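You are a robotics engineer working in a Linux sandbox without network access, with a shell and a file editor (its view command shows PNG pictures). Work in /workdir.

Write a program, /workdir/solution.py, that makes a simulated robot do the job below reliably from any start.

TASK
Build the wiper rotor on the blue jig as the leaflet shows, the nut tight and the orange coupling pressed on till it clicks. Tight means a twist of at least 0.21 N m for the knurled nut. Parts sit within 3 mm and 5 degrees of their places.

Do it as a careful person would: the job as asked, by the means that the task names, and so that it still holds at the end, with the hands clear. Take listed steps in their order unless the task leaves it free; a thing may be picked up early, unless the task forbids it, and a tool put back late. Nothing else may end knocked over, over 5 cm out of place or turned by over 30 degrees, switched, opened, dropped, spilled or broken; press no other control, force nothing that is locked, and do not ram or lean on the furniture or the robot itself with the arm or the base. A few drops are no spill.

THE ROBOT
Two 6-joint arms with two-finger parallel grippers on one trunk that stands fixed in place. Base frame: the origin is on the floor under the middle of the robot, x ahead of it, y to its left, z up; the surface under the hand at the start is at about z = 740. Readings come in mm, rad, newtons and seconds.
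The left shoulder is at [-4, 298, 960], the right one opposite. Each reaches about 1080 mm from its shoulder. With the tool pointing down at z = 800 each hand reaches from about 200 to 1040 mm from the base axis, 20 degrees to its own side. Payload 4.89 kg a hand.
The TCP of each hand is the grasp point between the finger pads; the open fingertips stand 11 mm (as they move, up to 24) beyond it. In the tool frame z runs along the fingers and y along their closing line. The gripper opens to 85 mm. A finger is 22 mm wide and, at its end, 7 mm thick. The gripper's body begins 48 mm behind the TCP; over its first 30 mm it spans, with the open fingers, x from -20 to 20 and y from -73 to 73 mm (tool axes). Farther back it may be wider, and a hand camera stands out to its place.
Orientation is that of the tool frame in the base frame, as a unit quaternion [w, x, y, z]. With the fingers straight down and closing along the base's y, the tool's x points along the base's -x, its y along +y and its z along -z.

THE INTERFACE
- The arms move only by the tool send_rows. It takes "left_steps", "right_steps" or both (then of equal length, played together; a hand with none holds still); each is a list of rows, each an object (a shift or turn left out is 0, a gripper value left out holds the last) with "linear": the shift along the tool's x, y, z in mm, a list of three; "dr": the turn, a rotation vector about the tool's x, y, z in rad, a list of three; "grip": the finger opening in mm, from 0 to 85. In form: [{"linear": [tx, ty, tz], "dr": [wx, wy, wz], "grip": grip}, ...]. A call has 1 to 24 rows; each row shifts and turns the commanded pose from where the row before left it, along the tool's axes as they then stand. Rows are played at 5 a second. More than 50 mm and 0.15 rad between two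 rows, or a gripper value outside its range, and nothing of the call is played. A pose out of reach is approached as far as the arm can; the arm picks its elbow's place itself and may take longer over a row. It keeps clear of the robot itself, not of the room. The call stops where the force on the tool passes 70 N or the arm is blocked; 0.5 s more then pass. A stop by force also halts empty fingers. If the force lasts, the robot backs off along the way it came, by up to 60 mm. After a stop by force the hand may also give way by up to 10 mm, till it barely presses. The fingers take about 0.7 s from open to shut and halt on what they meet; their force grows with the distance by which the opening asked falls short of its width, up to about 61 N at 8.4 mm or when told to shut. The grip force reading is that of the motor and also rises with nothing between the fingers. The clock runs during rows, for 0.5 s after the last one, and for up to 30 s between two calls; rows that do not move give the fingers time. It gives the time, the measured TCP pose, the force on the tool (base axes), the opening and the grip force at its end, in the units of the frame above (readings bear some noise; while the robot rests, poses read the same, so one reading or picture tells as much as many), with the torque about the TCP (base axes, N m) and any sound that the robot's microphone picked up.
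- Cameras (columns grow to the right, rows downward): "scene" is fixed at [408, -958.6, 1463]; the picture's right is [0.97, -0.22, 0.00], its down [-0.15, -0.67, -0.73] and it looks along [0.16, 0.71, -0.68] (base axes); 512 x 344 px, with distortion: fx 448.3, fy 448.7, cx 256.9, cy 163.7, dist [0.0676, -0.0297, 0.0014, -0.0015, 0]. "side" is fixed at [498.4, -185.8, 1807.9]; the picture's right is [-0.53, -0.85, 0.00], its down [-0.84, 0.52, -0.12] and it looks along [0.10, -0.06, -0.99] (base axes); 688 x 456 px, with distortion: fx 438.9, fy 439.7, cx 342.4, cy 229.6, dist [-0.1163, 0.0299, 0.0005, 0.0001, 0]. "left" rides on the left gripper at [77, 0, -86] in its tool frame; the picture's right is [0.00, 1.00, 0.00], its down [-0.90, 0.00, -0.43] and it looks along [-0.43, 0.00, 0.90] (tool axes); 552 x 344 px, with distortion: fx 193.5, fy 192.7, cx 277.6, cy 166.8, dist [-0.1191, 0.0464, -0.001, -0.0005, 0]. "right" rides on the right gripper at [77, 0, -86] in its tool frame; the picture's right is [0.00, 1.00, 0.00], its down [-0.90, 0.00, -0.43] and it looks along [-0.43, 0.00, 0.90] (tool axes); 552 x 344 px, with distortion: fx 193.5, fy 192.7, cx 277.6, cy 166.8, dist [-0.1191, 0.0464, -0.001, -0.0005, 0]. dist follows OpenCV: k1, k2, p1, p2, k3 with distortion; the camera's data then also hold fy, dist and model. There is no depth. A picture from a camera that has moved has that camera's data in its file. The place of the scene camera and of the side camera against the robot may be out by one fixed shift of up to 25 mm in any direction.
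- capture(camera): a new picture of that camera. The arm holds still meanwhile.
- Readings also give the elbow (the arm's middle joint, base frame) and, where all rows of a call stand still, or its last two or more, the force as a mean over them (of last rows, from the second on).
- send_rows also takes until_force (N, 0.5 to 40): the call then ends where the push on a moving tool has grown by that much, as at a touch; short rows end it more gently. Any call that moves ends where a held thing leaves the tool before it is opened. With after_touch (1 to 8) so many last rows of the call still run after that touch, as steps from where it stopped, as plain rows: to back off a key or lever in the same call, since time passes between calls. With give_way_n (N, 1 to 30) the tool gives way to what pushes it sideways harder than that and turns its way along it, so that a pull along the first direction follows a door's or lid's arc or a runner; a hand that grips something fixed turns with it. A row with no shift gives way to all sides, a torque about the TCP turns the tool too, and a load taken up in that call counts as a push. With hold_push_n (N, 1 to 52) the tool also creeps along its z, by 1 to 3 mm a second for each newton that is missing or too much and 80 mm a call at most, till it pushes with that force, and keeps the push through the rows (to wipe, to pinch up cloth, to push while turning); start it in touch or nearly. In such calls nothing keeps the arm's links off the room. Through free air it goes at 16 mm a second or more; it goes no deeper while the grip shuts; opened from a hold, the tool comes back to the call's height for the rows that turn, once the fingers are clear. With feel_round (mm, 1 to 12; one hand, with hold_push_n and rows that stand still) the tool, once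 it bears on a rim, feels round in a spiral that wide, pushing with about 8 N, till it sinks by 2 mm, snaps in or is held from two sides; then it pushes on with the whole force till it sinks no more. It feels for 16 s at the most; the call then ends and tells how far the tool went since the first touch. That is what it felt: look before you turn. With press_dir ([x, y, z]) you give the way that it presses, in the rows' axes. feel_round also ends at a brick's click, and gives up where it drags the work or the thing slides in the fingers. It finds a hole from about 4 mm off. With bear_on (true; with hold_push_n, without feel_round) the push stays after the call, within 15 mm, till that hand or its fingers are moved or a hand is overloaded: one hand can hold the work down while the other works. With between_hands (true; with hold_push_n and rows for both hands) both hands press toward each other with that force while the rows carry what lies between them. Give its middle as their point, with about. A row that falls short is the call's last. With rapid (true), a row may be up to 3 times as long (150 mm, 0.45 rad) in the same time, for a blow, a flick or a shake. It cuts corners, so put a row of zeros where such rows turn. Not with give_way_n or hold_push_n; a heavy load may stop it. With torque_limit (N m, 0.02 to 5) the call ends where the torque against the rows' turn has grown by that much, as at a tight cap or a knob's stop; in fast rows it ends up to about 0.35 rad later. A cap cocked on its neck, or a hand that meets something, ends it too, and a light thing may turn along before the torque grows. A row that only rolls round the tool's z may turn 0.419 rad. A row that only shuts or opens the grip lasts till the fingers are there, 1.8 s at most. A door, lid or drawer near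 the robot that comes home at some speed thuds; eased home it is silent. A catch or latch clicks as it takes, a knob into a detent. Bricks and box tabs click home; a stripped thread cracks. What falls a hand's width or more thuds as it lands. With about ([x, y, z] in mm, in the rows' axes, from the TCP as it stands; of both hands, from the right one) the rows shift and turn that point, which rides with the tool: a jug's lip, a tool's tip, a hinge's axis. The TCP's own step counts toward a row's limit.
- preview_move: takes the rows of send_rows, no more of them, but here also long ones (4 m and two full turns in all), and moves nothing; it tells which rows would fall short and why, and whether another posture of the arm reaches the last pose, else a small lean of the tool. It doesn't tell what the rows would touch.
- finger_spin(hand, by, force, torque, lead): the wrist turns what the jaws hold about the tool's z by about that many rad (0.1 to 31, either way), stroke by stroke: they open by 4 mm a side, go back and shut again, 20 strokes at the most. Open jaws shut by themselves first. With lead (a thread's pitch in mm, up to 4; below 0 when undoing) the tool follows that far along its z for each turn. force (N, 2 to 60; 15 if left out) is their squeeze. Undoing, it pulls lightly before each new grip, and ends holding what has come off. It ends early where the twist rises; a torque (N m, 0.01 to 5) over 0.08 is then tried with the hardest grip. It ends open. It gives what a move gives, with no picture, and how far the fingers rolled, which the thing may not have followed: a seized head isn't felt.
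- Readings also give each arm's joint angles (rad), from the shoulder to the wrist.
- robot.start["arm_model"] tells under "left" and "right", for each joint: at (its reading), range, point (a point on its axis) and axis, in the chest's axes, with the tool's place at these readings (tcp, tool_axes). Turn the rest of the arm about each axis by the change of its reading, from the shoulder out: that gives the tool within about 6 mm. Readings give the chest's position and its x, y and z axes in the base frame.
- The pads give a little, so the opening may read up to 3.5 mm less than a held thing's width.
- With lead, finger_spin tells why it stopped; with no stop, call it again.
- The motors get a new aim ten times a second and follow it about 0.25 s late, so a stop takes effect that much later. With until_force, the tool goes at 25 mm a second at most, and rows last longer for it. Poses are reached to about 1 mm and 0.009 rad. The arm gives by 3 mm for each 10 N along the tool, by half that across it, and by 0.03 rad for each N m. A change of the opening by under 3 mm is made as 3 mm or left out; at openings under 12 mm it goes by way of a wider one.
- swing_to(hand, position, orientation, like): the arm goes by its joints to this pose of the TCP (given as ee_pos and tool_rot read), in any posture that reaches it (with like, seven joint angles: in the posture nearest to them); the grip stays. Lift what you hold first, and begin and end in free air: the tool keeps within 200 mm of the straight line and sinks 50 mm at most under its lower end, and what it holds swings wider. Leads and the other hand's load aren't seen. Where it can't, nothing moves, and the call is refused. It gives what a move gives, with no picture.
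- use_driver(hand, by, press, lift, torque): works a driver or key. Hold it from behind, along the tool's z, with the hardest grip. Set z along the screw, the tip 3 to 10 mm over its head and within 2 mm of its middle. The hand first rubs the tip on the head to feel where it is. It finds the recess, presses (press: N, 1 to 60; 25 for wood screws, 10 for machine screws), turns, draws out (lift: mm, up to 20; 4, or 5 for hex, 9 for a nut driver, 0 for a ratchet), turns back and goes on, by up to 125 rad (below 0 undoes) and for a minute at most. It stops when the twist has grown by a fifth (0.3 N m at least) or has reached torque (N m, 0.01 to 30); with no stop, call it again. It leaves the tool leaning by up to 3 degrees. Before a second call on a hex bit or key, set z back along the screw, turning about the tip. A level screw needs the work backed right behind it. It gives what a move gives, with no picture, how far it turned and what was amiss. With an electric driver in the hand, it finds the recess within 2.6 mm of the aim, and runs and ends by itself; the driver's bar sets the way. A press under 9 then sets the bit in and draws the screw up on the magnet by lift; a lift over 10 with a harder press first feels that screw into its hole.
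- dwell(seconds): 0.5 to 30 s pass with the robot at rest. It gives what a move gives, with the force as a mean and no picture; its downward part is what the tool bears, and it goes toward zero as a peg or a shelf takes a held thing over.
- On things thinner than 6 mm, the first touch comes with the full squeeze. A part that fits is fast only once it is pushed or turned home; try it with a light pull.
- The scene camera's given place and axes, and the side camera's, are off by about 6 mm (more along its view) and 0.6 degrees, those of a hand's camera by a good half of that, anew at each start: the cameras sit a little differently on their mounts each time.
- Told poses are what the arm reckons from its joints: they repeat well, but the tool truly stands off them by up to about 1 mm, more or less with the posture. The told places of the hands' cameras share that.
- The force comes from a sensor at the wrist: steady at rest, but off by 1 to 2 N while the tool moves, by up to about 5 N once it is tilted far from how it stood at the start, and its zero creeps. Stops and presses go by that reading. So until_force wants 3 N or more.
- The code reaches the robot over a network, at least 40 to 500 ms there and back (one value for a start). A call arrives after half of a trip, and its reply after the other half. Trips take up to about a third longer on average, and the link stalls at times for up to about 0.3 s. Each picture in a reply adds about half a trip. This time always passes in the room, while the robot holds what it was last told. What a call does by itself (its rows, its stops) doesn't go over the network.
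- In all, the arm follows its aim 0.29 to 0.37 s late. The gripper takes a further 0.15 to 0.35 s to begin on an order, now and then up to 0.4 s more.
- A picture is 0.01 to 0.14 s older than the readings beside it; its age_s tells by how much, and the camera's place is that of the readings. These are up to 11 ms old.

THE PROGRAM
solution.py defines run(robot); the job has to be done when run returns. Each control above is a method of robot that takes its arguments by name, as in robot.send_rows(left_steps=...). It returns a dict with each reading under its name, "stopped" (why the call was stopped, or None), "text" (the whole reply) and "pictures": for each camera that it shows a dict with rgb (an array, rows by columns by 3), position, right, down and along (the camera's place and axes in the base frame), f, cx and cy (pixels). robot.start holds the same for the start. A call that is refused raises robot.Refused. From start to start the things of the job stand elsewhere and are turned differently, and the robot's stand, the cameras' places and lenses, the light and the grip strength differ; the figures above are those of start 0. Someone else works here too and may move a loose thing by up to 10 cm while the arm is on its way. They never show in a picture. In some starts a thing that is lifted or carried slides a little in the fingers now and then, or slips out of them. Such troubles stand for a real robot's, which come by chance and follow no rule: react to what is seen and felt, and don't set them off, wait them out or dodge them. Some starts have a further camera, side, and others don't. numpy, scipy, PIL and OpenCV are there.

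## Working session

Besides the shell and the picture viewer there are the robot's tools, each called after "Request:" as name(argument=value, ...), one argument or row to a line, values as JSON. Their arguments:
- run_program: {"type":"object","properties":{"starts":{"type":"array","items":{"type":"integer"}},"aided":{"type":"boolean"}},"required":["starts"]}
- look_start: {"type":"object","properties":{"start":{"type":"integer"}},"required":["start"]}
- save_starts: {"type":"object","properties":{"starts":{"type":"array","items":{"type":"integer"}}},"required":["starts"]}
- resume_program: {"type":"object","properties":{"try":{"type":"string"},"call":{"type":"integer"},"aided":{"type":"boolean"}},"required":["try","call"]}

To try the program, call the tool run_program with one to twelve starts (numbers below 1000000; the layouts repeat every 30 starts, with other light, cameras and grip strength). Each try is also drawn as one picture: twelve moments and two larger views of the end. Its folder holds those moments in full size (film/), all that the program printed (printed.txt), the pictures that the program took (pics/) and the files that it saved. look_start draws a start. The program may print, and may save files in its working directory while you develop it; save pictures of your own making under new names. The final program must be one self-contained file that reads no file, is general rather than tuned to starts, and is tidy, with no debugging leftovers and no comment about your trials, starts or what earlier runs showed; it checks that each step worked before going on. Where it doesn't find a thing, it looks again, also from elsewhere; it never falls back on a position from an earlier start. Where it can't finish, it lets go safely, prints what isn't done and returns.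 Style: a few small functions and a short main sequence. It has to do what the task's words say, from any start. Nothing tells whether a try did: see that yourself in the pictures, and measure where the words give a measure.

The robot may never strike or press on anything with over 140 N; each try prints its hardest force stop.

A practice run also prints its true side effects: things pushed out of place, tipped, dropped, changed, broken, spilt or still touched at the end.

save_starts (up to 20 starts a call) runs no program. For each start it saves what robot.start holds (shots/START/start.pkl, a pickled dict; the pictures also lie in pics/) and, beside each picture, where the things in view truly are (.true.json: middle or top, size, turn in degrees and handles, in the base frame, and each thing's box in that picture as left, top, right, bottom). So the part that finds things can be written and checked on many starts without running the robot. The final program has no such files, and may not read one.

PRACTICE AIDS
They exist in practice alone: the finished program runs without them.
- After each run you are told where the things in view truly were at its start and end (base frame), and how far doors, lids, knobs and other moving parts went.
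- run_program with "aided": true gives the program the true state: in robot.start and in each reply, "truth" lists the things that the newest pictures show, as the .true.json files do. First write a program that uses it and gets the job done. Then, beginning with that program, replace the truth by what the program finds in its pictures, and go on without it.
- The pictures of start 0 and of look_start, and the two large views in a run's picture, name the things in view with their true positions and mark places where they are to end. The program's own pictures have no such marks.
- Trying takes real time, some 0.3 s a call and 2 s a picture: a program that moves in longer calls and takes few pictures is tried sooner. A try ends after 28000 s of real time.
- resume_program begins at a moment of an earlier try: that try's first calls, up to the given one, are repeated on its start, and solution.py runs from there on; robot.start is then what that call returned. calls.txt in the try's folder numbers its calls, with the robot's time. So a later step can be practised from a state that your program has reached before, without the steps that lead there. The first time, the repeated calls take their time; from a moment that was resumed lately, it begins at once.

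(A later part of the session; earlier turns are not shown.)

```bash
cd /workdir && cat src/4_bench.py src/5_handle.py
```

```text
# ---------------------------------------------------------------- what stands where

def columns(places, radius, top):
    """Upright cylinders as rows of (x, y, radius, top)."""
    return np.array([(x, y, radius, top) for x, y in np.reshape(places, (-1, 2))]).reshape(-1, 4)


def bulk(part):
    """A part as columns."""
    kind, foot = KINDS[part.name], part.floor
    if part.pose == "lying":
        axis = part.around(grid(np.linspace(-1, 1, kind.height // 6 + 1) * max(kind.height / 2 - 4, 0), [0]))
        return columns(axis, kind.radius + 1, foot + 2 * kind.radius)
    if part.name in ("shaft", "spider"):
        arms = part.around(np.vstack([SOCKETS, SOCKETS * 2 / 3]))
        return np.vstack([columns(arms, 12, foot + (16 if part.name == "shaft" else 8)), columns(part.xy, 21, foot + 8),
                          columns(part.xy, 8 if part.name == "shaft" else 15, foot + kind.height)])
    if part.name == "disc":
        return np.vstack([columns(part.xy, kind.radius, foot + 2), columns(part.xy, 14, foot + kind.height)])
    return columns(part.xy, kind.radius + 2 * (part.name == "rod"), foot + kind.height + 4 * (part.name == "rod"))


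class Bench:
    """The arms, and what is known of the things on the table."""

    def __init__(self, robot):
        self.robot = robot
        self.left, self.arm = Arm(robot, "left"), Arm(robot, "right")
        self.jig = self.rack = self.leaflet = self.bare = None
        self.loose = []
        self.tips = []          # where the tips of the rods on the rotor lean to
        self.done = 0           # steps of the leaflet

    def seat(self, rod):
        return self.jig.xy if rod is None else self.jig.around(SOCKETS[rod])

    def floor(self, xy):
        return JIG_TOP if np.linalg.norm(xy - self.jig.xy) < 80 else TABLE

    def on_jig(self, part):
        """Tells whether a standing part reaches over the jig's edge."""
        body = bulk(part)
        return min(np.linalg.norm(body[:, :2] - self.jig.xy, axis=1) - body[:, 2]) < 77

    def obstacles(self, done=None, but=None, used_up=False):
        """Everything but one loose part as columns, as it stands now or with so many steps done."""
        done = self.done if done is None else done
        gone = set(KINDS) - {name for name, _, _ in STEPS[done if used_up else 0:]}
        slope = [columns(self.leaflet.around(grid([back], np.arange(-205, 206, 20.5))), 12, TABLE + 1.73 * back)
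                 for back in range(12, 160, 16)]
        wall = columns(self.jig.xy + (WALL + 1e5, 0), 1e5, TABLE + 1000)
        return np.vstack([wall, columns(self.jig.xy, 81, JIG_TOP), columns(self.jig.around(BOLTS), 6, JIG_TOP + 4),
                          columns(self.jig.around(PINS), 4, JIG_TOP + 12), *slope,
                          columns(self.rack.around(grid([0], np.arange(-72, 73, 8))), 16.5, TABLE + 32)]
                         + [bulk(part) for part in self.loose if part is not but and part.name not in gone]
                         + [bulk(Part(name, self.seat(rod), self.jig.yaw, floor=foot))
                            for name, rod, foot in STEPS[:done]])

    def around(self, rod):
        """The obstacles but those that stand on a rod's own axis, or the shaft's."""
        obstacles = self.obstacles()
        return obstacles[np.linalg.norm(obstacles[:, :2] - self.seat(rod), axis=1) > 1]


def gap(points, obstacles):
    """The least distance from any of the points to any of the columns."""
    aside = np.linalg.norm(points[:, None, :2] - obstacles[:, :2], axis=2) - obstacles[:, 2]
    return np.maximum(aside, points[:, 2:] - obstacles[:, 3]).min(initial=99)


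@cache
def underside(opening):
    """Points on the underside of the hand, in the tool frame."""
    half = opening / 2
    slabs = [(-11, 11, half, half + 7, 24), (-11, 11, half, half + 13, 18), (-14, 14, half, half + 30, -17),
             (-19, 19, 0, half + 44, -45), (-19, 19, 0, 70, -66), (-53, 0, 0, 20, -80), (62, 97, 0, 14, -81),
             (-26, 26, 0, 37, -95), (0, 70, 0, 20, -100)]
    points = np.vstack([grid(np.linspace(x0, x1, int(x1 - x0) // 9 + 2), np.linspace(y0, y1, int(y1 - y0) // 9 + 2), [z])
                        for x0, x1, y0, y1, z in slabs])
    points = np.vstack([points, grid([-42, 42], [0, 22], [-130, -165, -200, -235])])
    return np.vstack([points, points * (1, -1, 1)])


@dataclass
class Grasp:
    """How the hand holds a part."""
    name: str
    width: float
    tilt: float             # of the hand, when the part is as it shall be put
    foot: np.ndarray        # the part's lowest point under its middle, from the TCP in the tool frame
    turn: float = 0.0       # the part's yaw less the hand's
    pose: str = "upright"
    spare: float = 13.0     # by how much the fingers open wider than the part

    def pos(self, xy, foot, yaw):
        """Where the TCP is when the part's foot is at a given place."""
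        return at(xy, foot) - tool_axes(yaw, self.tilt) @ self.foot

    @property
    def opening(self):
        return self.width + self.spare

    @property
    def radius(self):
        kind = KINDS[self.name]
        return np.hypot(kind.radius, kind.height / 2 * (self.pose == "lying"))


def grasps(name):
    """The ways to hold a standing part, the plainest first, each with what it costs in mm of clearance."""
    for tilt in (0, 10, -10, 18, -18, 26, -26, 34):
        for aside, higher in {"bush": [(0, 0), (-5, 0), (5, 0)], "rod": [(0, 0), (0, 10)]}.get(name, [(0, 0)]):
            below = KINDS[name].hang - 18 + higher + (11 + abs(aside)) * abs(np.sin(np.radians(tilt)))
            cost = 2 * bool(tilt) + abs(tilt) / 10 + abs(aside) / 4 + higher / 3
            yield Grasp(name, KINDS[name].width, tilt, (aside, 0, 18) - below * tool_axes(0, tilt)[2]), cost


def room(arm, pos, yaw, tilt, opening, obstacles, spin=0.0):
    """The room round the hand at a pose; -99 where that is out of reach."""
    wrist = arm.wrist(pos, yaw, tilt)
    if wrist is None or not arm.reaches(at(pos, TRAVEL), yaw, tilt):
        return -99.0
    aside = np.linalg.norm(obstacles[:, :2] - pos[:2], axis=1) - obstacles[:, 2]
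    return min(gap(pos + underside(opening) @ tool_axes(yaw, tilt, spin).T, obstacles[aside < 170 + 2 * abs(tilt)]),
               gap(wrist - 48 * UP, obstacles + (0, 0, 40, 0)))


def best_yaw(arm, grasp, xy, foot, obstacles, yaws=None):
    """The yaw that leaves the hand the most room, within reason, and winds the wrist least: (yaw, room)."""
    yaws = np.arange(-180, 180, 7.5) if yaws is None else yaws
    rooms = [room(arm, grasp.pos(xy, foot, yaw), yaw, grasp.tilt, grasp.opening, obstacles) for yaw in yaws]
    best = np.argmax(np.minimum(rooms, 10) - abs(arm.unwound(xy, yaws) - arm.bearing(xy)) / 90)
    return yaws[best], rooms[best]


def plan_pick(arm, part, obstacles, upright=False):
    """The best way for an arm to take a standing part, as (grasp, yaw), or None."""
    best, value = None, -np.inf
    for grasp, cost in grasps(part.name):
        grasp.spare += 6 * (part.pose == "askew")
        if 10 - cost > value and not (upright and grasp.tilt):
            yaw, free = best_yaw(arm, grasp, part.xy, part.floor, obstacles)
            if free >= 1.5 and min(free, 10) - cost > value:
                best, value = (grasp, yaw), min(free, 10) - cost
    return best


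def turning(part):
    """Ways to take a part that lies or is inverted and give it a quarter turn, for plan_low."""
    for tilt, then in [(-52, 38), (38, -52)] + [(15, -75)] * (part.name == "shaft"):
        one_way = [180 * (tilt > 0)] if part.name in ("shaft", "coupling") else (0, 180)
        for turn in one_way if part.pose == "lying" else range(0, 360, 15):
            yield turn, 0, tilt, then, {"rod": 25, "shaft": -15}.get(part.name, 0), 13


def fetching(part):
    """Ways to take a lying part as it is, by its sides or its ends, for plan_low."""
    long = part.name == "rod"
    for turn, tilt, slide, (skew, spare) in product(
            range(0, 360, 180 if long else 90), (0, 15, -15, 30, -30, 45, -45),
            (0, 20, -20, 40, -40, 55, -55) if long else (0, 4, -4, 8, -8), [(0, 13), (0, 6), (20, 13), (-20, 13)]):
        yield turn, skew, tilt, tilt, slide, spare


def plan_low(bench, arm, part, ways):
    """The best of some ways to take a part with the fingertips down on what it lies on: (grasp, pos, yaw, tilt)."""
    kind, obstacles = KINDS[part.name], bench.obstacles(but=part)
    best, value = None, -np.inf
    for turn, skew, tilt, then, slide, spare in ways:
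        yaw, side = part.yaw + turn + skew, 1 if tilt >= 0 else -1
        width = STEM if part.name == "shaft" else kind.height if part.pose == "lying" and turn % 180 else kind.width
        cost = abs(tilt) / 20 + abs(slide) / kind.height * 8 + (width != kind.width) + abs(skew) / 5 + (13 - spare) / 2
        if 8 - cost <= value:
            continue
        axes, place = tool_axes(yaw, tilt), part.xy - side * slide * heading(part.yaw + turn)
        pos = at(place - side * (11 - abs(tilt) / 6.4) * heading(yaw), bench.floor(place) + 2) - axes @ (11 * side, 0, 24)
        free = room(arm, pos, yaw, tilt, width + spare, obstacles)
        top = at(pos, TRAVEL)
        turns = arm.reaches(top, yaw, then) or all(arm.reaches(top, arm.bearing(pos), t) for t in (tilt, then))
        if free >= 1.5 and min(free, 8) - cost > value and turns:
            pose = "upright" if part.pose == "lying" and then != tilt else "lying"
            before, after = (min(kind.radius, 22) if p == "lying" else kind.height / 2 for p in (part.pose, pose))
            foot = axes.T @ (at(part.xy, bench.floor(part.xy) + before) - pos) * (1, 0, 1) - after * tool_axes(0, then)[2]
            best, value = (Grasp(part.name, width, then, foot, -turn, pose, spare), pos, yaw, tilt), min(free, 8) - cost
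    return best


def plan_righting(bench, arm, part):
    """The next move for a part that is not upright: a quarter turn where there is room, else out into the open."""
    ends = np.array([at(xy, TABLE) for xy in bulk(part)[:, :2]])
    level = part.name != "rod" or gap(ends, bench.obstacles(but=part)) > 1
    return (level and plan_low(bench, arm, part, turning(part))
            or part.pose == "lying" and part.name != "shaft" and plan_low(bench, arm, part, fetching(part)))


def clear_height(arm, xy, yaw, obstacles):
    """The least TCP height at which the hand, its wrist and the held part pass safely over a place."""
    grasp, axes = arm.held, tool_axes(yaw, arm.held.tilt)
    foot, wrist = axes @ grasp.foot, arm.wrist(at(xy, TRAVEL), yaw, grasp.tilt)
    bodies = [(underside(grasp.width) @ axes.T, 0), (foot[None] - 13 * UP, grasp.radius)]
    bodies += [] if wrist is None else [(wrist - at(xy, TRAVEL + 48), 40)]
    obstacles, height = obstacles[obstacles[:, 3] < TRAVEL + 99], TABLE + 55 - foot[2]
    for points, radius in bodies:
        aside = np.linalg.norm(xy + points[:, None, :2] - obstacles[:, :2], axis=2) - obstacles[:, 2] - radius
        height = np.max(obstacles[:, 3] + 12 - points[:, 2:], where=aside < 18, initial=height)
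    return height


# ---------------------------------------------------------------- looking round

def park(arm):
    arm.travel(at(arm.base + (360, 100 if arm.side == "left" else -100, 0), TABLE + 340), 0, height=TABLE + 280)


def look_round(bench, xy):
    """Pictures of a place from all sides."""
    return [bench.arm.look_from(at(xy - back * heading(yaw), TABLE + 330), yaw)
            for yaw, back in [(0, 130), (-140, 150), (-90, 20), (0, 0), (150, 150), (90, 20)]]


def in_the_open(bench, part):
    """Tells whether a finding is a real thing, not a picture in the leaflet."""
    ahead, aside = (part.xy - bench.leaflet.xy) @ about_z(bench.leaflet.yaw)[:2, :2]
    return ahead < 0 or abs(aside) > 215 + ahead / 2


def unlisted(bench, part):
    return all(np.linalg.norm(part.xy - other.xy) > 11 for other in bench.loose)


def unhidden(bench, name, views):
    """The views without the known things; a rod may lie across the low ones on the jig."""
    obstacles = bench.obstacles()
    low = (obstacles[:, 3] < JIG_TOP + 17) & (np.linalg.norm(obstacles[:, :2] - bench.jig.xy, axis=1) < 80)
    return [view.without(obstacles[~low] if name == "rod" else obstacles) for view in views]


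def examine(bench, name, xy):
    """Looks closely at a place: lists a part of that name in whatever pose it is there; tells whether it is."""
    arm, kind, obstacles = bench.arm, KINDS[name], bench.obstacles()
    arm.rise()
    arm.grip(85)
    for z in (TABLE + 110, TABLE + 175, TRAVEL):
        eyes = [at(xy + (z - TABLE) / 5 * heading(angle), z + 86) for angle in (0, 120, 240)]
        if z == TRAVEL or all(room(arm, eye - tool_axes(90) @ CAMERA, 90, 0, 85, obstacles) > 25 for eye in eyes):
            break
    tag("examine", name, xy)  # DBG
    views = unhidden(bench, name, [arm.look_from(eye, 90) for eye in eyes])
    arm.rise()
    floor, reach = bench.floor(xy), kind.height / 2 + 40
    across = name == "rod" and np.linalg.norm(xy - bench.jig.xy) < 150
    parts = find_lying(views, name, xy - reach, xy + reach, RAISED if across else [floor])[:1]
    for part in parts:
        part.xy, part.yaw, part.score = fit([kind.side], views, part.xy, part.yaw, part.floor)
    for start in [part.xy for part in parts] + [xy]:
        if kind.shape:
            there, _, share = fit(kind.shape, views, start, 0, floor + 2, (7, 4, 2, 1.5))
            parts.append(Part(name, there, 0, share - 0.15, floor))
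            bore = np.mean([BORE.contrast(view, at(there, floor)[None], gap=2.5) for view in views])
            if name == "coupling" and share > 0.3 and bore > 0.7:
                parts.append(Part(name, there, 0, bore, floor, "inverted"))
    note("examined", xy, z, *parts)  # DBG
    best = max(parts, key=lambda part: part.score, default=None)
    if best and best.score > 0.24:
        bench.loose.append(best)
    return best in bench.loose


def missing(bench):
    return Counter(name for name, _, _ in STEPS[bench.done:]) - Counter(part.name for part in bench.loose)


def find_fallen(bench, views):
    """Looks for the missing parts in any pose, on the table and on the jig."""
    for name, count in missing(bench).items():
        rest, jig = unhidden(bench, name, views), bench.jig.xy
        low, high = jig - (372, 750), jig + (WALL + (-60 if name in ("rod", "shaft") else 25), 490)
        if not KINDS[name].side:
            parts = find_askew(rest, name, low, high) + (find_toppled(rest, low, high) if name == "shaft" else [])
            bench.loose += best_apart(part for part in parts if in_the_open(bench, part))[:1]
            note("askew", *bench.loose[-1:])  # DBG
            continue
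        hints = (find_lying(rest, name, low, high, [TABLE]) + find_small(rest, low, high)
                 + find_lying(rest, name, jig - 160, jig + 160, RAISED[1:] if name == "rod" else [JIG_TOP])
                 + find_small(rest, jig - 100, jig + 100, JIG_TOP))
        hints = best_apart(part for part in hints if part.name == name and in_the_open(bench, part))
        note("hints", *hints[:8])  # DBG
        for hint in hints[:count + 3]:
            if missing(bench)[name] and unlisted(bench, hint):
                examine(bench, name, hint.xy)


def list_parts(bench, found):
    """Keeps the findings that are needed and can be real: the large first, then the nearest to the jig."""
    def rank(part):
        return KINDS[part.name].radius < 50, part.name == "coupling", np.linalg.norm(part.xy - bench.jig.xy)

    bench.loose = []
    for part in sorted(found, key=rank):
        real = part.score > 0.33 and in_the_open(bench, part) and not bench.on_jig(part)
        if real and missing(bench)[part.name] and unlisted(bench, part):
            if part.name == "coupling":
                examine(bench, part.name, part.xy)
            else:
                bench.loose.append(part)


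def survey(bench, views=()):
    """Lists the loose parts anew; where some are missing, it looks again from other sides."""
    arm, jig = bench.arm, bench.jig
    low, high = jig.xy - (330, 520), jig.xy + (300, 470)
    arm.rise()
    arm.grip(85)
    for yaw, lane in [(90, -40), (-90, 40)]:
        tag("survey")  # DBG
        stations = np.arange(-450, 250, 115) * np.sin(np.radians(yaw))
        views = list(views) + [arm.look_from(at(jig.xy + (lane + 40 * (-1) ** k, y), TABLE + 350), yaw)
                               for k, y in enumerate(stations[::-1])]
        found = find_racked(views, bench.rack) + find_large(views, low, high) + find_small(views, low, high)
        note("found", *found)  # DBG
        list_parts(bench, found)
        if not missing(bench):
            break
    bench.bare = Plan(views, low, high, TABLE, 5.0)
    if missing(bench):
        find_fallen(bench, views)
    if missing(bench):
        tag("round")  # DBG
        find_fallen(bench, look_round(bench, jig.xy))


def prepare(bench):
    """Finds the jig, calibrates the camera on it, and finds everything else."""
    park(bench.left)
    bench.jig = Part("jig", find_jig(bench.arm))
    views = look_round(bench, bench.jig.xy)
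    calibrate(bench.arm, views, bench.jig)
    bench.rack, bench.leaflet = find_fixtures(views, bench.jig)
    note(bench.jig, bench.rack, bench.leaflet)  # DBG
    survey(bench, views)


# ---------------------------------------------------------------- taking and putting

def turn_over(bench, arm, disc):
    """Pinches the rim of a disc that stands on its hub, rolls it over in the air and lays it down again."""
    def rim_at(yaw, height, back=0.0):
        return at(disc.xy - (53 + back) * heading(yaw), TABLE + height)

    def free(yaw):
        return min(room(arm, rim_at(yaw, 29, back), yaw, 55, 20, bench.obstacles(but=disc), spin)
                   for back, spin in product((0, 22), (-90, 0, 90)))

    yaw = max(arm.bearing(disc.xy) + np.array(sorted(range(-80, 81, 10), key=abs)), key=lambda yaw: min(free(yaw), 15))
    note("turn over", disc, yaw, free(yaw))  # DBG
    if free(yaw) < 0:
        raise Trouble("there is no room to turn the disc over")
    arm.travel(rim_at(yaw, 140, 22), yaw, 55)
    arm.grip(20)
    try:
        arm.roll(90)
        arm.go(rim_at(yaw, 50, 22))
        arm.feel(rim_at(yaw, 22, 22), force=4)
        height = arm.pos[2] + 1.5 - TABLE
        arm.go(rim_at(yaw, height, 22))
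        arm.feel(rim_at(yaw, height))
        arm.grip(0)
        arm.go(rim_at(yaw, 140), step=10)
        arm.roll(0)
        arm.roll(-90)
        note("rolled", arm.pos, arm.width, arm.force)  # DBG
        arm.feel(rim_at(yaw, height + 2), force=4)
        arm.grip(20)
        arm.feel(rim_at(yaw, height + 2))
        arm.go(at(rim_at(yaw, 0, 22), arm.aim[2]), step=8)
    finally:
        arm.rise(TABLE + 140)
        arm.roll(0)


def seize(bench, arm, part, grasp, pos, deeper=0.0):
    """Goes down to a loose part and shuts the fingers on it; a wide plate may meet the fingertips early."""
    arm.go(pos + 32 * UP, step=12)
    touched = arm.feel(pos - deeper * UP)
    if np.linalg.norm(arm.pos - pos) > (14 if part.name in ("spider", "disc") else 3 + deeper):
        raise Lost(f"something is in the way at the {part.name}")
    arm.grip(grasp.width - 5.5)
    note("gripped", arm.pos, arm.pos - pos, arm.width, arm.reply[arm.side + "_grip_force"], arm.force)  # DBG
    if not -2.2 < arm.width - grasp.width < (9 if part.pose == "askew" or grasp.pose == "lying" else 2.2):
        arm.grip(grasp.opening)
        if touched and part.name == "disc":
            turn_over(bench, arm, part)
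        raise Lost(f"the fingers did not close on the {part.name}")
    arm.held = grasp
    bench.loose.remove(part)


def pick(bench, arm, part, grasp, yaw):
    """Takes a standing part, after a close look at it."""
    arm.travel(at(grasp.pos(part.xy, part.floor, yaw), TRAVEL), yaw, grasp.tilt)
    arm.grip(grasp.opening)
    arm.go(grasp.pos(part.xy, part.floor + (50 if part.name in ("roller", "rod", "shaft") else 40), yaw))
    if part.name != "rod" and part.pose != "askew":
        tag("hover", part.name, part.xy, part.yaw)  # DBG
        xy, part.yaw, share = fit(KINDS[part.name].shape, [arm.look()], part.xy, part.yaw, part.floor)
        note("hover", part.name, xy, xy - part.xy, share, "yaw", yaw, "tilt", grasp.tilt)  # DBG
        if share < 0.28:
            raise Lost(f"the {part.name} is no longer where it was")
        part.xy = xy
    grasp.turn = part.yaw - yaw
    seize(bench, arm, part, grasp, grasp.pos(part.xy, part.floor, yaw), deeper=6 * (part.pose == "askew"))


def pick_low(bench, arm, part, grasp, pos, yaw, tilt):
    """Takes a part that is not upright, and turns it in the air as the grasp demands."""
    note("pick low", part, pos, yaw, tilt, grasp.tilt, grasp.width)  # DBG
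    arm.travel(at(pos, TRAVEL), yaw, tilt)
    arm.grip(grasp.opening)
    seize(bench, arm, part, grasp, pos, deeper=3)
    grasp.foot = grasp.foot + arm.axes[2] * (pos[2] - arm.pos[2])
    arm.rise(max(clear_height(arm, pos[:2], yaw, bench.obstacles()), TABLE + 85), step=15)
    if not arm.reaches(at(pos, TRAVEL), yaw, grasp.tilt):
        arm.travel(at(pos, TRAVEL), arm.bearing(pos), tilt)
    arm.go(arm.aim, tilt=grasp.tilt)


def carry(bench, arm, xy, foot, yaw):
    """Brings the held part's foot to a place, steadily and no higher than the things on the way demand."""
    grasp, obstacles = arm.held, bench.obstacles()
    goal = grasp.pos(xy, foot, yaw)
    top = max(clear_height(arm, place, yaw, obstacles) for place in np.linspace(arm.aim[:2], goal[:2], 20))
    poses = arm.route(goal, yaw, grasp.tilt, max(top, goal[2], TRAVEL))
    for way in np.linspace(poses[:-1], poses[1:], 40, axis=1):
        heights = np.maximum.accumulate([clear_height(arm, pose[:2], pose[2], obstacles) for pose in way])
        for leg in sorted({np.searchsorted(heights, heights[0] + 20) - 1, len(way) - 1}):
            arm.rise(heights[leg], step=20)
            arm.go(at(way[leg], max(heights[leg], arm.aim[2])), *way[leg, 2:], step=25)
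    arm.go(goal, step=20)
    tag("over", grasp.name, xy, foot)  # DBG
    arm.look()  # DBG


def lower(arm, xy, foot):
    """Feels the held part down till its foot is at a height or it touches; returns the foot's height."""
    arm.feel(arm.held.pos(xy, foot, arm.yaw))
    note("lowered", arm.pos + arm.axes @ arm.held.foot, "aim", xy, foot)  # DBG
    return (arm.pos + arm.axes @ arm.held.foot)[2]


def captive(arm):
    """Tells whether the held part is hemmed in from both sides, as in a socket."""
    middle, touches = arm.pos + 2.5 * UP, []
    for side in (-8, 8):
        arm.go(middle)
        touches.append(arm.feel(middle + side * arm.axes[:, 1], force=4))
    arm.go(middle)
    note("captive", touches)  # DBG
    return all(touches)


NUDGES = np.vstack([(0, 0), 2 * heading((0, 180, 90, 270)), 3.5 * heading((0, 180, 45, 225, 135, 315))])


def enter(arm, xy, goal, play=2.5, clear=0.0):
    """Lowers the held part to within `play` of a height, or a shaft or rod till it is hemmed in.

    Where it catches, it is lifted to `clear` over that height at least, and tried a little aside."""
    name = arm.held.name
    for nudge in NUDGES @ about_z(arm.yaw)[:2, :2].T:
        arm.go(at(arm.held.pos(xy + nudge, 0, arm.yaw), arm.aim[2]))
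        reached = lower(arm, xy + nudge, goal - 2)
        if play and reached < goal + play or name in ("shaft", "rod") and captive(arm):
            return
        arm.rise(max(arm.pos[2] + 6, arm.held.pos(xy, goal + clear, arm.yaw)[2]), step=10)
    raise Lost(f"the {name} did not go into its place")


def release(arm):
    opening, arm.held = arm.held.width + 13, None
    arm.grip(opening)
    arm.rise(arm.pos[2] + 55, step=15)
    arm.rise()


def free_spots(bench, arm):
    """Places for the held part, the best first: the rack's slots for an upright rod, else bare table."""
    grasp, plan, obstacles = arm.held, bench.bare, bench.obstacles(len(STEPS))
    if grasp.name == "rod" and grasp.pose == "upright":
        return [xy for xy in bench.rack.around(RACK_SLOTS) if all(np.linalg.norm(xy - p.xy) > 15 for p in bench.loose)]
    plain = np.linalg.norm(np.nan_to_num(plan.colour, nan=1) * (1, 4, 2), axis=2) < 0.45
    wide = cv2.distanceTransform(np.pad(plain, 1).astype(np.uint8), cv2.DIST_L2, 5)[1:-1, 1:-1] * plan.scale
    spots = [xy for xy in plan.place(4 * np.argwhere(wide[::4, ::4] > grasp.radius + 15))
             if np.linalg.norm(xy - bench.jig.xy) > 150 and np.linalg.norm(xy - bench.arm.base[:2]) > 400
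             and all(a.reaches(at(xy, TRAVEL + 30), a.bearing(xy)) for a in (arm, bench.arm))]
    free = [gap(at(xy, TABLE - 99)[None], obstacles) - grasp.radius for xy in spots]
    order = np.argsort([np.linalg.norm(xy - arm.pos[:2]) / 15 - min(f, 50) for xy, f in zip(spots, free)])
    return [spots[k] for k in order if free[k] > 12]


def put_down(bench, arm):
    """Puts the held part on a free place, a lying one so that there is room to stand it up even if it rolls."""
    grasp, obstacles = arm.held, bench.obstacles()
    floor = RACK_FLOOR if grasp.name == "rod" and grasp.pose == "upright" else TABLE
    for xy in free_spots(bench, arm):
        yaws = np.arange(-180, 180, 7.5)
        if grasp.pose == "lying":
            parts = [Part(grasp.name, xy + 12 * (-1) ** k * heading(yaw + grasp.turn + 90), yaw + grasp.turn, pose="lying")
                     for k, yaw in enumerate(yaws)]
            good = [bool(plan_low(bench, bench.arm, part, turning(part))) for part in parts]
            yaws = yaws[np.all([np.roll(good, k) for k in range(-2, 3)], axis=0)]
        yaw, free = best_yaw(arm, grasp, xy, floor, obstacles, yaws) if len(yaws) else (0, 0)
        if free >= 2:
            break
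    else:
        raise Trouble(f"there is no room to put the {grasp.name} down")
    note("put down", grasp.name, grasp.pose, xy, yaw, free)  # DBG
    carry(bench, arm, xy, floor + 50, yaw)
    if floor == RACK_FLOOR:
        enter(arm, xy, floor, clear=33)
    else:
        lower(arm, xy, floor - 4)
    release(arm)
    return Part(grasp.name, xy, yaw + grasp.turn, floor=floor)


def shift(bench, part):
    """One move toward standing a part where the right hand can take it; tells whether either hand got at it."""
    for arm in (bench.arm, bench.left):
        low = part.pose in ("lying", "inverted") and plan_righting(bench, arm, part)
        way = low or part.pose != "lying" and plan_pick(arm, part, bench.obstacles(but=part))
        if way:
            break
    else:
        return False
    if arm is bench.left:
        park(bench.arm)
    if arm is bench.left and not low:
        arm.grip(85)
        calibrate(arm, [arm.look_from(at(bench.jig.xy + (x, 280), TABLE + 330), 0) for x in (-270, -210, -150)])
    (pick_low if low else pick)(bench, arm, part, *way)
    put = put_down(bench, arm)
    if arm is bench.left:
        park(arm)
    if part.pose == "upright" or put.floor == RACK_FLOOR:
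        bench.loose.append(put)
    elif not KINDS[put.name].side:
        survey(bench)
    elif not examine(bench, put.name, put.xy):
        raise Lost(f"the {put.name} did not stay where it was put")
    return True


def awkward(bench, part):
    """Tells whether the right hand could not take a part upright once the rotor has grown."""
    stage = max(k for k, step in enumerate(STEPS) if step[0] == part.name)
    return (part.pose != "upright" or part.floor == JIG_TOP or part.name not in ("shaft", "rod")
            and not plan_pick(bench.arm, part, bench.obstacles(stage, part, used_up=True), upright=True))


def make_room(bench):
    """Stands up what has fallen, and shifts the parts that stand awkwardly."""
    for _ in range(5):
        parts = [part for part in bench.loose if awkward(bench, part)]
        for part in sorted(parts, key=lambda part: part.pose == "upright"):
            if part in bench.loose and awkward(bench, part):
                shift(bench, part)


def take(bench, name, goal):
    """Picks up the part of that name which is nearest to its goal; where it is hemmed in, a neighbour is shifted."""
    for _ in range(6):
        parts = sorted((p for p in bench.loose if p.name == name), key=lambda p: np.linalg.norm(p.xy - goal))
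        if not parts:
            raise Lost(f"no {name} is to be seen")
        for part in parts:
            way = part.pose == "upright" and plan_pick(bench.arm, part, bench.obstacles(but=part), name != "rod")
            if way:
                return pick(bench, bench.arm, part, *way)
        neighbours = sorted(bench.loose, key=lambda p: np.linalg.norm(p.xy - parts[0].xy))[1:4]
        if not any(shift(bench, part) for part in parts + [p for p in neighbours if p.name != "rod"]):
            break
    raise Lost(f"neither hand can get at the {name}")
```

```bash
cd /workdir && cat src/6_steps.py src/7_debug.py; cat build.sh; cat t42.py; cat t54.py; cat dev.py
```

```text
# ---------------------------------------------------------------- the steps

def present(bench, rod, foot, above):
    """Brings the held part over its place, turned as it must sit and with room for the hand."""
    arm, grasp = bench.arm, bench.arm.held
    yaws = bench.jig.yaw - grasp.turn + np.array(ARMS) if grasp.name in ("shaft", "spider") else None
    yaw, free = best_yaw(arm, grasp, bench.seat(rod), foot, bench.around(rod), yaws)
    note("present", grasp.name, yaw, free)  # DBG
    if free < 0:
        raise Lost(f"there is no room for the hand to fit the {grasp.name}")
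    carry(bench, arm, bench.tips[rod] if grasp.name in ("bush", "roller") else bench.seat(rod), above, yaw)


def stand(bench, rod, foot):
    """The shaft between the jig's pins, or a rod into its socket."""
    present(bench, rod, foot, foot + 38)
    enter(bench.arm, bench.seat(rod), foot, play=2.5 if rod is None else 0, clear=17)


def thread(bench, rod, foot):
    """A bush or a roller over the tip of its rod, and down as far as the rod lets the hand go."""
    arm = bench.arm
    lowest = max(foot - 2, ROD_TIP - 43 - KINDS[arm.held.name].hang)
    present(bench, rod, lowest, ROD_TIP + 25)
    enter(arm, bench.tips[rod], ROD_TIP - 15)
    lower(arm, bench.seat(rod), ROD_TIP - 32)
    lower(arm, bench.seat(rod), lowest)


def slide_on(bench, rod, foot):
    """A part down over the shaft's tip, till it rests."""
    name = bench.arm.held.name
    present(bench, rod, foot, SHAFT_TIP + 18)
    enter(bench.arm, bench.jig.xy, foot + KINDS[name].proud, play=4 if name in ("spider", "coupling") else 10)


FITTING = {"shaft": stand, "rod": stand, "bush": thread, "roller": thread}


def straighten(bench):
    """Takes each rod that leans by its top roller and sets it upright, so that the spider's holes meet it."""
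    arm, (grasp, _), foot = bench.arm, next(grasps("roller")), ROLLER_TOP - 24
    for rod, tip in enumerate(bench.tips):
        lean = (tip - bench.seat(rod)) * 0.8
        if np.linalg.norm(lean) > 1.5:
            note("straighten", rod, lean)  # DBG
            yaw, _ = best_yaw(arm, grasp, bench.seat(rod), foot, bench.around(rod))
            pos = grasp.pos(bench.seat(rod), foot, yaw)
            arm.travel(at(pos[:2] + lean, TRAVEL), yaw)
            arm.grip(grasp.opening + 6)
            arm.go(pos + at(lean, 45))
            arm.feel(pos + at(lean, 0))
            arm.grip(KINDS["roller"].width - 3)
            arm.go(pos)
            arm.grip(grasp.opening)
            arm.rise(step=20)


def top_height(bench, opening, expected):
    """Feels for the top of what is on the shaft with the fingertips; returns by how much it is too high."""
    arm = bench.arm
    arm.rise(TRAVEL + 10, step=10)
    arm.grip(opening)
    arm.feel(at(bench.jig.xy, expected + FINGERTIPS - 3))
    note("top height", arm.pos[2] - FINGERTIPS - expected)  # DBG
    return arm.pos[2] - FINGERTIPS - expected


def tighten(bench):
    """Runs the nut down the thread till it takes well over the twist that is asked for."""
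    arm, (grasp, _), seat = bench.arm, next(grasps("nut")), STEPS[bench.done][2]
    arm.travel(at(bench.jig.xy, TRAVEL), arm.bearing(bench.jig.xy))
    arm.grip(grasp.opening)
    arm.feel(grasp.pos(bench.jig.xy, seat + KINDS["nut"].proud, arm.yaw))
    for _ in range(4):
        reply = arm.read(bench.robot.finger_spin(hand=arm.side, by=24, force=15, torque=0.32, lead=2.2))
        log(arm, [], {}); note("spin", arm.pos, reply.get("fingers rolled"), reply["text"][-60:])  # DBG
        if reply["stopped"]:
            break
    height = top_height(bench, 17, seat + KINDS["nut"].height)
    arm.rise(step=15)
    if "rose to the torque" not in reply["text"] or height > 3:
        raise Trouble("the nut did not come tight at the end of its thread")


def press_home(bench):
    """Presses on the coupling with the shut fingers, ever harder, till it has clicked."""
    arm, top = bench.arm, STEPS[bench.done][2] + KINDS["coupling"].height
    arm.travel(at(bench.jig.xy, TRAVEL + 10), arm.bearing(bench.jig.xy))
    top_height(bench, 0, top)
    for push in (15, 25, 35, 45, 52):
        if "snap" not in arm.heard:
            arm.send([{}] * 8, hold_push_n=push)
            note("press", push, arm.pos, arm.force)  # DBG
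    height = top_height(bench, 0, top)
    arm.rise(TRAVEL + 10, step=10)
    if "snap" not in arm.heard or height > 3:
        raise Trouble("the coupling did not click home")


def find_tip(bench, views, rod, steps):
    """Where a rod's tip leans to: seen on the bare rod, or on the top roller where little of it is bare."""
    seat = bench.seat(rod)
    top = max([JIG_TOP + 16] + [foot + KINDS[name].height for name, k, foot in steps if k == rod and name != "rod"])
    if ROD_TIP - top > 60:
        lean, score = find_bar(views, at(seat, ROD_FOOT), (top + 3 - ROD_FOOT, 130), 4, 0.105)
        return Part("rod", seat + lean * (ROD_TIP - ROD_FOOT), 0, score)
    xy, _, share = fit(KINDS["roller"].shape, views, seat, 0, top - 32, (6, 3, 1.5))
    return Part("rod", seat + (xy - seat) * (ROD_TIP - ROD_FOOT) / (top - ROD_FOOT), 0, share)


def rod_stands(bench, rod, tip):
    """Makes sure of a rod that seems to stand in its socket by shutting the fingers on it."""
    arm, (grasp, _), foot = bench.arm, next(grasps("rod")), ROD_FOOT + 10
    yaw, free = best_yaw(arm, grasp, tip.xy, foot, bench.around(rod))
    note("in place rod", tip, tip.xy - bench.seat(rod), free)  # DBG
    if tip.score < 0.5 or free < 0:
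        return False
    arm.travel(at(tip.xy, TRAVEL), yaw)
    arm.grip(grasp.opening)
    arm.go(grasp.pos(tip.xy, foot + 40, yaw))
    arm.feel(grasp.pos(tip.xy, foot, yaw))
    arm.grip(grasp.width - 4)
    there = abs(arm.width - grasp.width) < 2
    note("pinch", arm.width)  # DBG
    arm.grip(grasp.opening)
    arm.rise(step=20)
    arm.grip(85)
    return there


def in_place(bench, offered=True):
    """Looks at the rotor, twice if need be: tells whether this step's part is on, and finds the rods' tips."""
    arm, (name, rod, foot) = bench.arm, STEPS[bench.done]
    arm.rise()
    arm.grip(85)
    for offsets in (85 * heading((90, 150, 210, 270)), 65 * heading((290, 240, 120, 70))):
        tag("inspect", name, rod, foot)  # DBG
        views = [arm.look_from(at(bench.jig.xy + offset, TRAVEL + 86), 0) for offset in offsets]
        if not offered:
            there = False
        elif name == "rod":
            there = rod_stands(bench, rod, find_tip(bench, views, rod, []))
        else:
            fits = [fit(KINDS[name].shape, views, bench.seat(rod), bench.jig.yaw, height)
                    for height in {foot, foot + KINDS[name].proud}]
            note("in place", name, *[c for xy, yaw, share in fits for c in (xy - bench.seat(rod), yaw, share)])  # DBG
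            there = max(share for _, _, share in fits) > (0.42 if name in ("spider", "disc") else 0.32)
            there = there and (name != "shaft" or has_stem(views, bench.jig.xy, JIG_TOP))
        if there or not offered:
            break
    steps = STEPS[:bench.done + there]
    if len(steps) < 17:
        tips = [find_tip(bench, views, k, steps) for k in range(min(len(steps) - 1, 3))]
        note("tips", *[c for k, t in enumerate(tips) for c in (t.xy - bench.seat(k), t.score)])  # DBG
        bench.tips = [tip.xy for tip in tips]
    return there


def tidy(bench):
    """Puts down what a hand still holds, and gets the left arm out of the way."""
    for arm in (bench.left, bench.arm):
        if arm.held:
            put_down(bench, arm)
        arm.rise()
    park(bench.left)


def fit_next(bench):
    """Fits the leaflet's next part; where that goes amiss, it looks round and tries again."""
    name, rod, foot = STEPS[bench.done]
    note("STEP", bench.done, name, rod, bench.arm.reply["time"])  # DBG
    offered = False
    for again in range(10):
        try:
            if again:
                tidy(bench)
                if in_place(bench, offered):
                    return
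                survey(bench)
            if again or not bench.done:
                make_room(bench)
            if name == "spider":
                straighten(bench)
            take(bench, name, bench.seat(rod))
            offered, bench.arm.heard = True, ""
            FITTING.get(name, slide_on)(bench, rod, foot)
            release(bench.arm)
            if in_place(bench):
                return
            print(f"The {name} is not in its place; looking again.")
        except Lost as why:
            note("LOST", str(why))  # DBG
            print(f"It seems that {why}; looking again.")
    raise Trouble(f"the {name} could not be fitted")


def let_go(bench):
    """Leaves both hands empty and clear of the work, as far as that can be done."""
    def set_down(arm):
        if arm.held:
            arm.feel(at(arm.pos, TABLE + FINGERTIPS))
            release(arm)
        park(arm)

    for action, subject in [(tidy, bench), (set_down, bench.left), (set_down, bench.arm)]:
        try:
            action(subject)
        except (Trouble, bench.robot.Refused) as why:
            print(f"While clearing up, {why}.")


def run(robot):
    bench = Bench(robot)
    try:
        prepare(bench)
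        for name, _, _ in STEPS:
            fit_next(bench)
            if name == "nut":
                tighten(bench)
            if name == "coupling":
                press_home(bench)
            bench.done += 1
        print("The rotor is built, the nut is tight and the coupling has clicked.")
    except Exception as why:
        import traceback; note(traceback.format_exc() if not isinstance(why, Trouble) else "")  # DBG
        note("STOPPED", str(why))  # DBG
        print(f"Stopped: {why}.  Not done:", ", ".join(name for name, _, _ in STEPS[bench.done:]))
    let_go(bench)
    tag("end"); bench.arm.look_from(at(bench.jig.xy - (120, 0), TABLE + 330), 0)  # DBG


_LOG = {"call": 0, "pics": []}


def note(*things):
    def short(x):
        if isinstance(x, Part):
            return "%s %s yaw %.1f sc %.2f" % (x.name + {"upright": "", "lying": "/L", "inverted": "/I", "askew": "/A"}[x.pose], np.round(x.xy, 1), x.yaw, x.score)
        return np.round(x, 2).tolist() if isinstance(x, (np.ndarray, float, np.floating)) else x
    with open("log.txt", "a") as f:
        print("#%d" % _LOG["call"], *[short(x) for x in things], file=f)


def log(arm, rows, options):
    _LOG["call"] += 1
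    r = arm.reply
    heard = [line for line in r["text"].split("\n") if line.startswith("heard")]
    if arm.held and abs(arm.width - _LOG.get("w", 0)) > 0.5 and _LOG.get("held"):
        note("    width changed", _LOG["w"], arm.width)
    _LOG["w"], _LOG["held"] = arm.width, arm.held
    if "short" in r["text"] or "reach" in r["text"]:
        note("    TEXT", r["text"].replace("\n", " | "))
    if r["stopped"] or heard:
        note("   ", arm.side, arm.pos, "F", arm.force, "w", arm.width, heard, (r["stopped"] or "").replace("the force on the tool changed by as much as was asked", "TOUCH").split("; the commanded")[0][:150])


def log_look(arm, reply):
    _LOG["call"] += 1
    import pickle
    _LOG["pics"].append(dict(call=_LOG["call"], side=arm.side, pos=arm.pos, axes=arm.axes, yaw=arm.yaw, tilt=arm.tilt, width=arm.width,
                             mount=arm.mount, truth=reply.get("truth"), tag=_LOG.get("tag")))
    pickle.dump(_LOG["pics"], open("looks.pkl", "wb"))


_TORTURE, _ROWS = {}, dict(shaft=13, rod=17)


def torture(arm, rows, options):
    """Practice only: opens the fingers at a random moment of a carry."""
    if not arm.held or not _TORTURE:
        return
    rng = _LOG.setdefault("rng", np.random.default_rng(int(abs(arm.robot.start["right_ee_pos"][0]) * 10 + abs(arm.robot.start["pictures"]["scene"]["position"][0]) * 100)))
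    if _LOG.get("grasp") is not arm.held:
        _LOG["grasp"], chances = arm.held, _TORTURE.get(arm.held.name, [])
        plain = arm.held.pose == "upright" and abs(arm.held.tilt) < 36
        _LOG["rows"] = rng.integers(2, _ROWS.get(arm.held.name, 27)) if plain and chances and chances.pop(0) else 10 ** 6
    if options:
        _LOG["rows"] = 10 ** 6
    if _LOG["rows"] < len(rows):
        k = _LOG["rows"]
        rows = rows[:k + 3]
        rows[k] = dict(rows[k], grip=arm.held.width + 8)
        name, arm.held = arm.held.name, None
        arm.send(rows)
        note("TORTURE", name, arm.pos)
        raise Lost(f"the {name} was let fall for practice")
    _LOG["rows"] -= len(rows)


def tag(*what):
    _LOG["tag"] = what
#!/bin/sh
# dev build (with debug lines); "./build.sh final" strips them
cd /workdir
if [ "$1" = final ]; then cat src/[1-6]_*.py | grep -v '# DBG' > solution.py
else cat src/[1-7]_*.py $1 > solution.py; fi
python3 -c "import solution"
from dev import *
import re,time
def bench_of(run,s,done):
    b=fakebench(s); L=open(f'runs/{run:03d}_start{s}/log.txt').read().splitlines()
    r=[l for l in L if ' rack ' in l][0]
    g=lambda n:(lambda m:Part(n,np.array([float(m[1]),float(m[2])]),float(m[3])))(re.search(n+r' \[ *([-\d.]+) +([-\d.]+) *\] yaw ([-\d.]+)',r))
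    b.jig,b.rack,b.leaflet=g('jig'),g('rack'),g('leaflet'); b.done=done
    f=[l for l in L if ' found ' in l][-1]; b.loose=[]
    for n,x,y,yaw,sc in re.findall(r'(\w+) \[ *([-\d.]+) +([-\d.]+) *\] yaw ([-\d.]+) sc ([-\d.]+)',f):
        p=Part(n,np.array([float(x),float(y)]),float(yaw),float(sc),TABLE+4*(n=='rod'))
        if p.score>(0.5 if n=='rod' else .33) and np.linalg.norm(p.xy-b.jig.xy)>85 and in_the_open(b,p) and missing(b)[n]: b.loose.append(p)
    return b
def last(L,tag,n): return [lview(l) for l in L if l['tag'] and l['tag'][0]==tag][-n:]
if __name__=='__main__':
  for s,name,done in ((122,'shaft',0),(145,'shaft',0),(123,'rod',3),(127,'rod',3),(125,'disc',17),(128,'disc',17)):
    L=looks(26,s); b=bench_of(26,s,done); b.loose=[p for p in b.loose if p.name!=name or name=='rod']; print(s,name,'missing',missing(b),'jig',b.jig.xy)
    for tag,n in (('survey',14),('round',6)):
        V=last(L,tag,n)
        if not V: continue
        ob=b.obstacles(); ob=ob[ob[:,3]>JIG_TOP+17]; t=time.time()
        V=[v.without(ob) for v in V]; low,high=b.jig.xy-(372,750),b.jig.xy+(368,490)
        H=(find_lying if name=='rod' else find_raised)(V,name,low,high)
        print('  ',tag,'%.0fs'%(time.time()-t),[((h.xy-b.jig.xy).round().tolist(),int(h.yaw),h.floor-TABLE,round(float(h.score),2)) for h in H if in_the_open(b,h)][:5])
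from t42 import *
rows=[]
for run,s in ((34,225),(33,215),(33,210)):
    L=looks(run,s); O=[l for l in L if l['tag'] and l['tag'][0]=='over' and l['tag'][1]=='bush' and l['tag'][3]>900][:1]
    I=[l for l in L if l['tag'] and l['tag'][0]=='inspect' and l['tag'][1]=='rod' and l['tag'][2]==2][:4]
    o=O[0]; xy=o['tag'][2]; row=[]
    for l in [o]+I:
        v=lview(l); u,w=v.pixels(at(xy,888)); h=32
        im=np.pad(v.picture['rgb'],((100,100),(100,100),(0,0)))[int(w)+100-h:int(w)+100+h,int(u)+100-h:int(u)+100+h]
        im=cv2.resize(im,None,fx=4,fy=4,interpolation=cv2.INTER_CUBIC)
        cv2.circle(im,(int((u-int(u)+h+.5)*4),int((w-int(w)+h+.5)*4)),2,(255,0,0),-1); row.append(im)
    rows.append(np.hstack(row))
cv2.imwrite('v/a.png',np.vstack(rows)[...,::-1])
import importlib.util, subprocess, glob, sys
import numpy as np, cv2
from lib0 import loadpic, start, truth, sheet, zoom, ortho
np.set_printoptions(suppress=True, precision=2, linewidth=170)
exec(''.join(open(f).read() for f in sorted(glob.glob('/workdir/src/[1-8]_*.py'))))
def rpics(run, s, cam='right'):
    return [loadpic(f) for f in sorted(glob.glob(f'/workdir/runs/{run:03d}_start{s}/pics/*{cam}.png'))[1:]]
def tparts(s, name):
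    return [np.array(t['centre'], float) for t in truth(s % 30) if t['name'] == name]
def tjig(s):
    return np.mean(tparts(s, 'guide rod'), axis=0)[:2] - (140, 0)
def vortho(v, c, half, z, n=300):
    g = np.linspace(half, -half, n); X, Y = np.meshgrid(g + c[0], g + c[1], indexing='ij')
    u, w = v.pixels(np.dstack([X, Y, np.full_like(X, z)]))
    return cv2.remap(v.picture['rgb'], u.astype(np.float32), w.astype(np.float32), cv2.INTER_CUBIC)[..., ::-1].copy()
def bright(im, k=None):
    im = im.astype(np.float32); return np.clip(im * (k or min(2.5, 245 / np.percentile(im, 99.7))), 0, 255).astype(np.uint8)
class FakeArm(Arm):
    def __init__(self):
        self.mount=np.zeros(6); p=np.radians(25.48); al=np.array([-np.sin(p),0,np.cos(p)]); r=np.array([0,1.,0])
        self.seats=[np.column_stack([[76.87,0,-85.86],r,np.cross(al,r),al])]
def setup(run,s,n=8):
    arm=FakeArm(); V=[View(p,arm.mount) for p in rpics(run,s)]
    jig=Part('jig',tjig(s)+(3,-5)); calibrate(arm,V[:n],jig)
    for v in V: v.remount(arm.mount)
    return arm,V,jig
def planimg(plan):
    c=np.nan_to_num(plan.colour); L,a,b=c[...,0],c[...,1],c[...,2]; g=L-(a+b)/3
    return np.clip(np.exp(np.dstack([g+b,g,g+a]))*120,0,255).astype(np.uint8)[::-1,::-1].copy()
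class PlanArm(FakeArm):
    def __init__(self,side):
        FakeArm.__init__(self); S=start(0); self.side=side
        self.base=np.array(S["arm_model"][side]["point"][0])+S["chest position"]
def fakebench(s):
    b=Bench.__new__(Bench); b.arm=PlanArm('right'); b.left=PlanArm('left'); j=tjig(s)
    b.jig=Part('jig',j); b.rack=Part('rack',j+(140,0)); b.leaflet=Part('leaflet',j+(188,0)); b.done=0
    b.loose=[Part(n,c[:2],floor=TABLE+4*(n=="rod")) for n,t in (('rod','guide rod'),('bush','thrust bush'),('roller','wiper roller')) for c in tparts(s,t)]
    return b
import pickle
def looks(run,s):
    d=f'/workdir/runs/{run:03d}_start{s}'; L=pickle.load(open(glob.glob(d+'/**/looks.pkl',recursive=True)[0],'rb'))
    fs=sorted(f for f in glob.glob(d+'/pics/*.png') if not f.split('/')[-1].startswith('000_'))
    fs.sort(key=lambda f:int(f.split('/')[-1].split('_')[0])); assert len(fs)==len(L),(len(fs),len(L))
    for l,f in zip(L,fs): l['file']=f
    return L
def lview(l): return View(loadpic(l['file']),l['mount'])
def crop(v,X,half=30,n=300,pts=None,gamma=.75):
    X=np.asarray(X,float); u,w=v.pixels(X); h=half*v.picture['f']/((X-v.eye)@v.axes[:,2]); k=n/(2*h)
    M=np.array([[k,0,n/2-k*u],[0,k,n/2-k*w]],float)
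    im=cv2.warpAffine(v.picture['rgb'][...,::-1].copy(),M,(n,n),flags=cv2.INTER_CUBIC); im=(255*(im/255.)**gamma).astype(np.uint8)
    for P,c in pts or []:
        for a,b in zip(*v.pixels(np.asarray(P,float))): cv2.circle(im,(int(round(k*(a-u)+n/2)),int(round(k*(b-w)+n/2))),1,c,-1)
    return im
def tnear(l,name,xy):
    T=[t for t in l['truth'] or [] if name in t['name']]
    return min(T,key=lambda t:np.linalg.norm(np.array(t['centre'][:len(xy)])-xy)) if T else None
def recal(run,s):
    """looks of a run with the mount calibrated by the present code"""
    L=looks(run,s); R=[l for l in L if l['side']=='right']; n=[i for i,l in enumerate(R) if l['tag']]; n=n[0] if n else len(R)
    arm=FakeArm(); V=[View(loadpic(l['file']),arm.mount) for l in R[n-6:n]]
    arm.seats=[l['axes'].T@np.column_stack([v.told_eye-l['pos'],v.told_axes]) for l,v in zip(R[n-6:n],V)]
    jig=Part('jig',tjig(s)+(3,-5)); calibrate(arm,V,jig)
    for l in R: l['mount']=arm.mount
    return R,jig
def note(*a): pass
```

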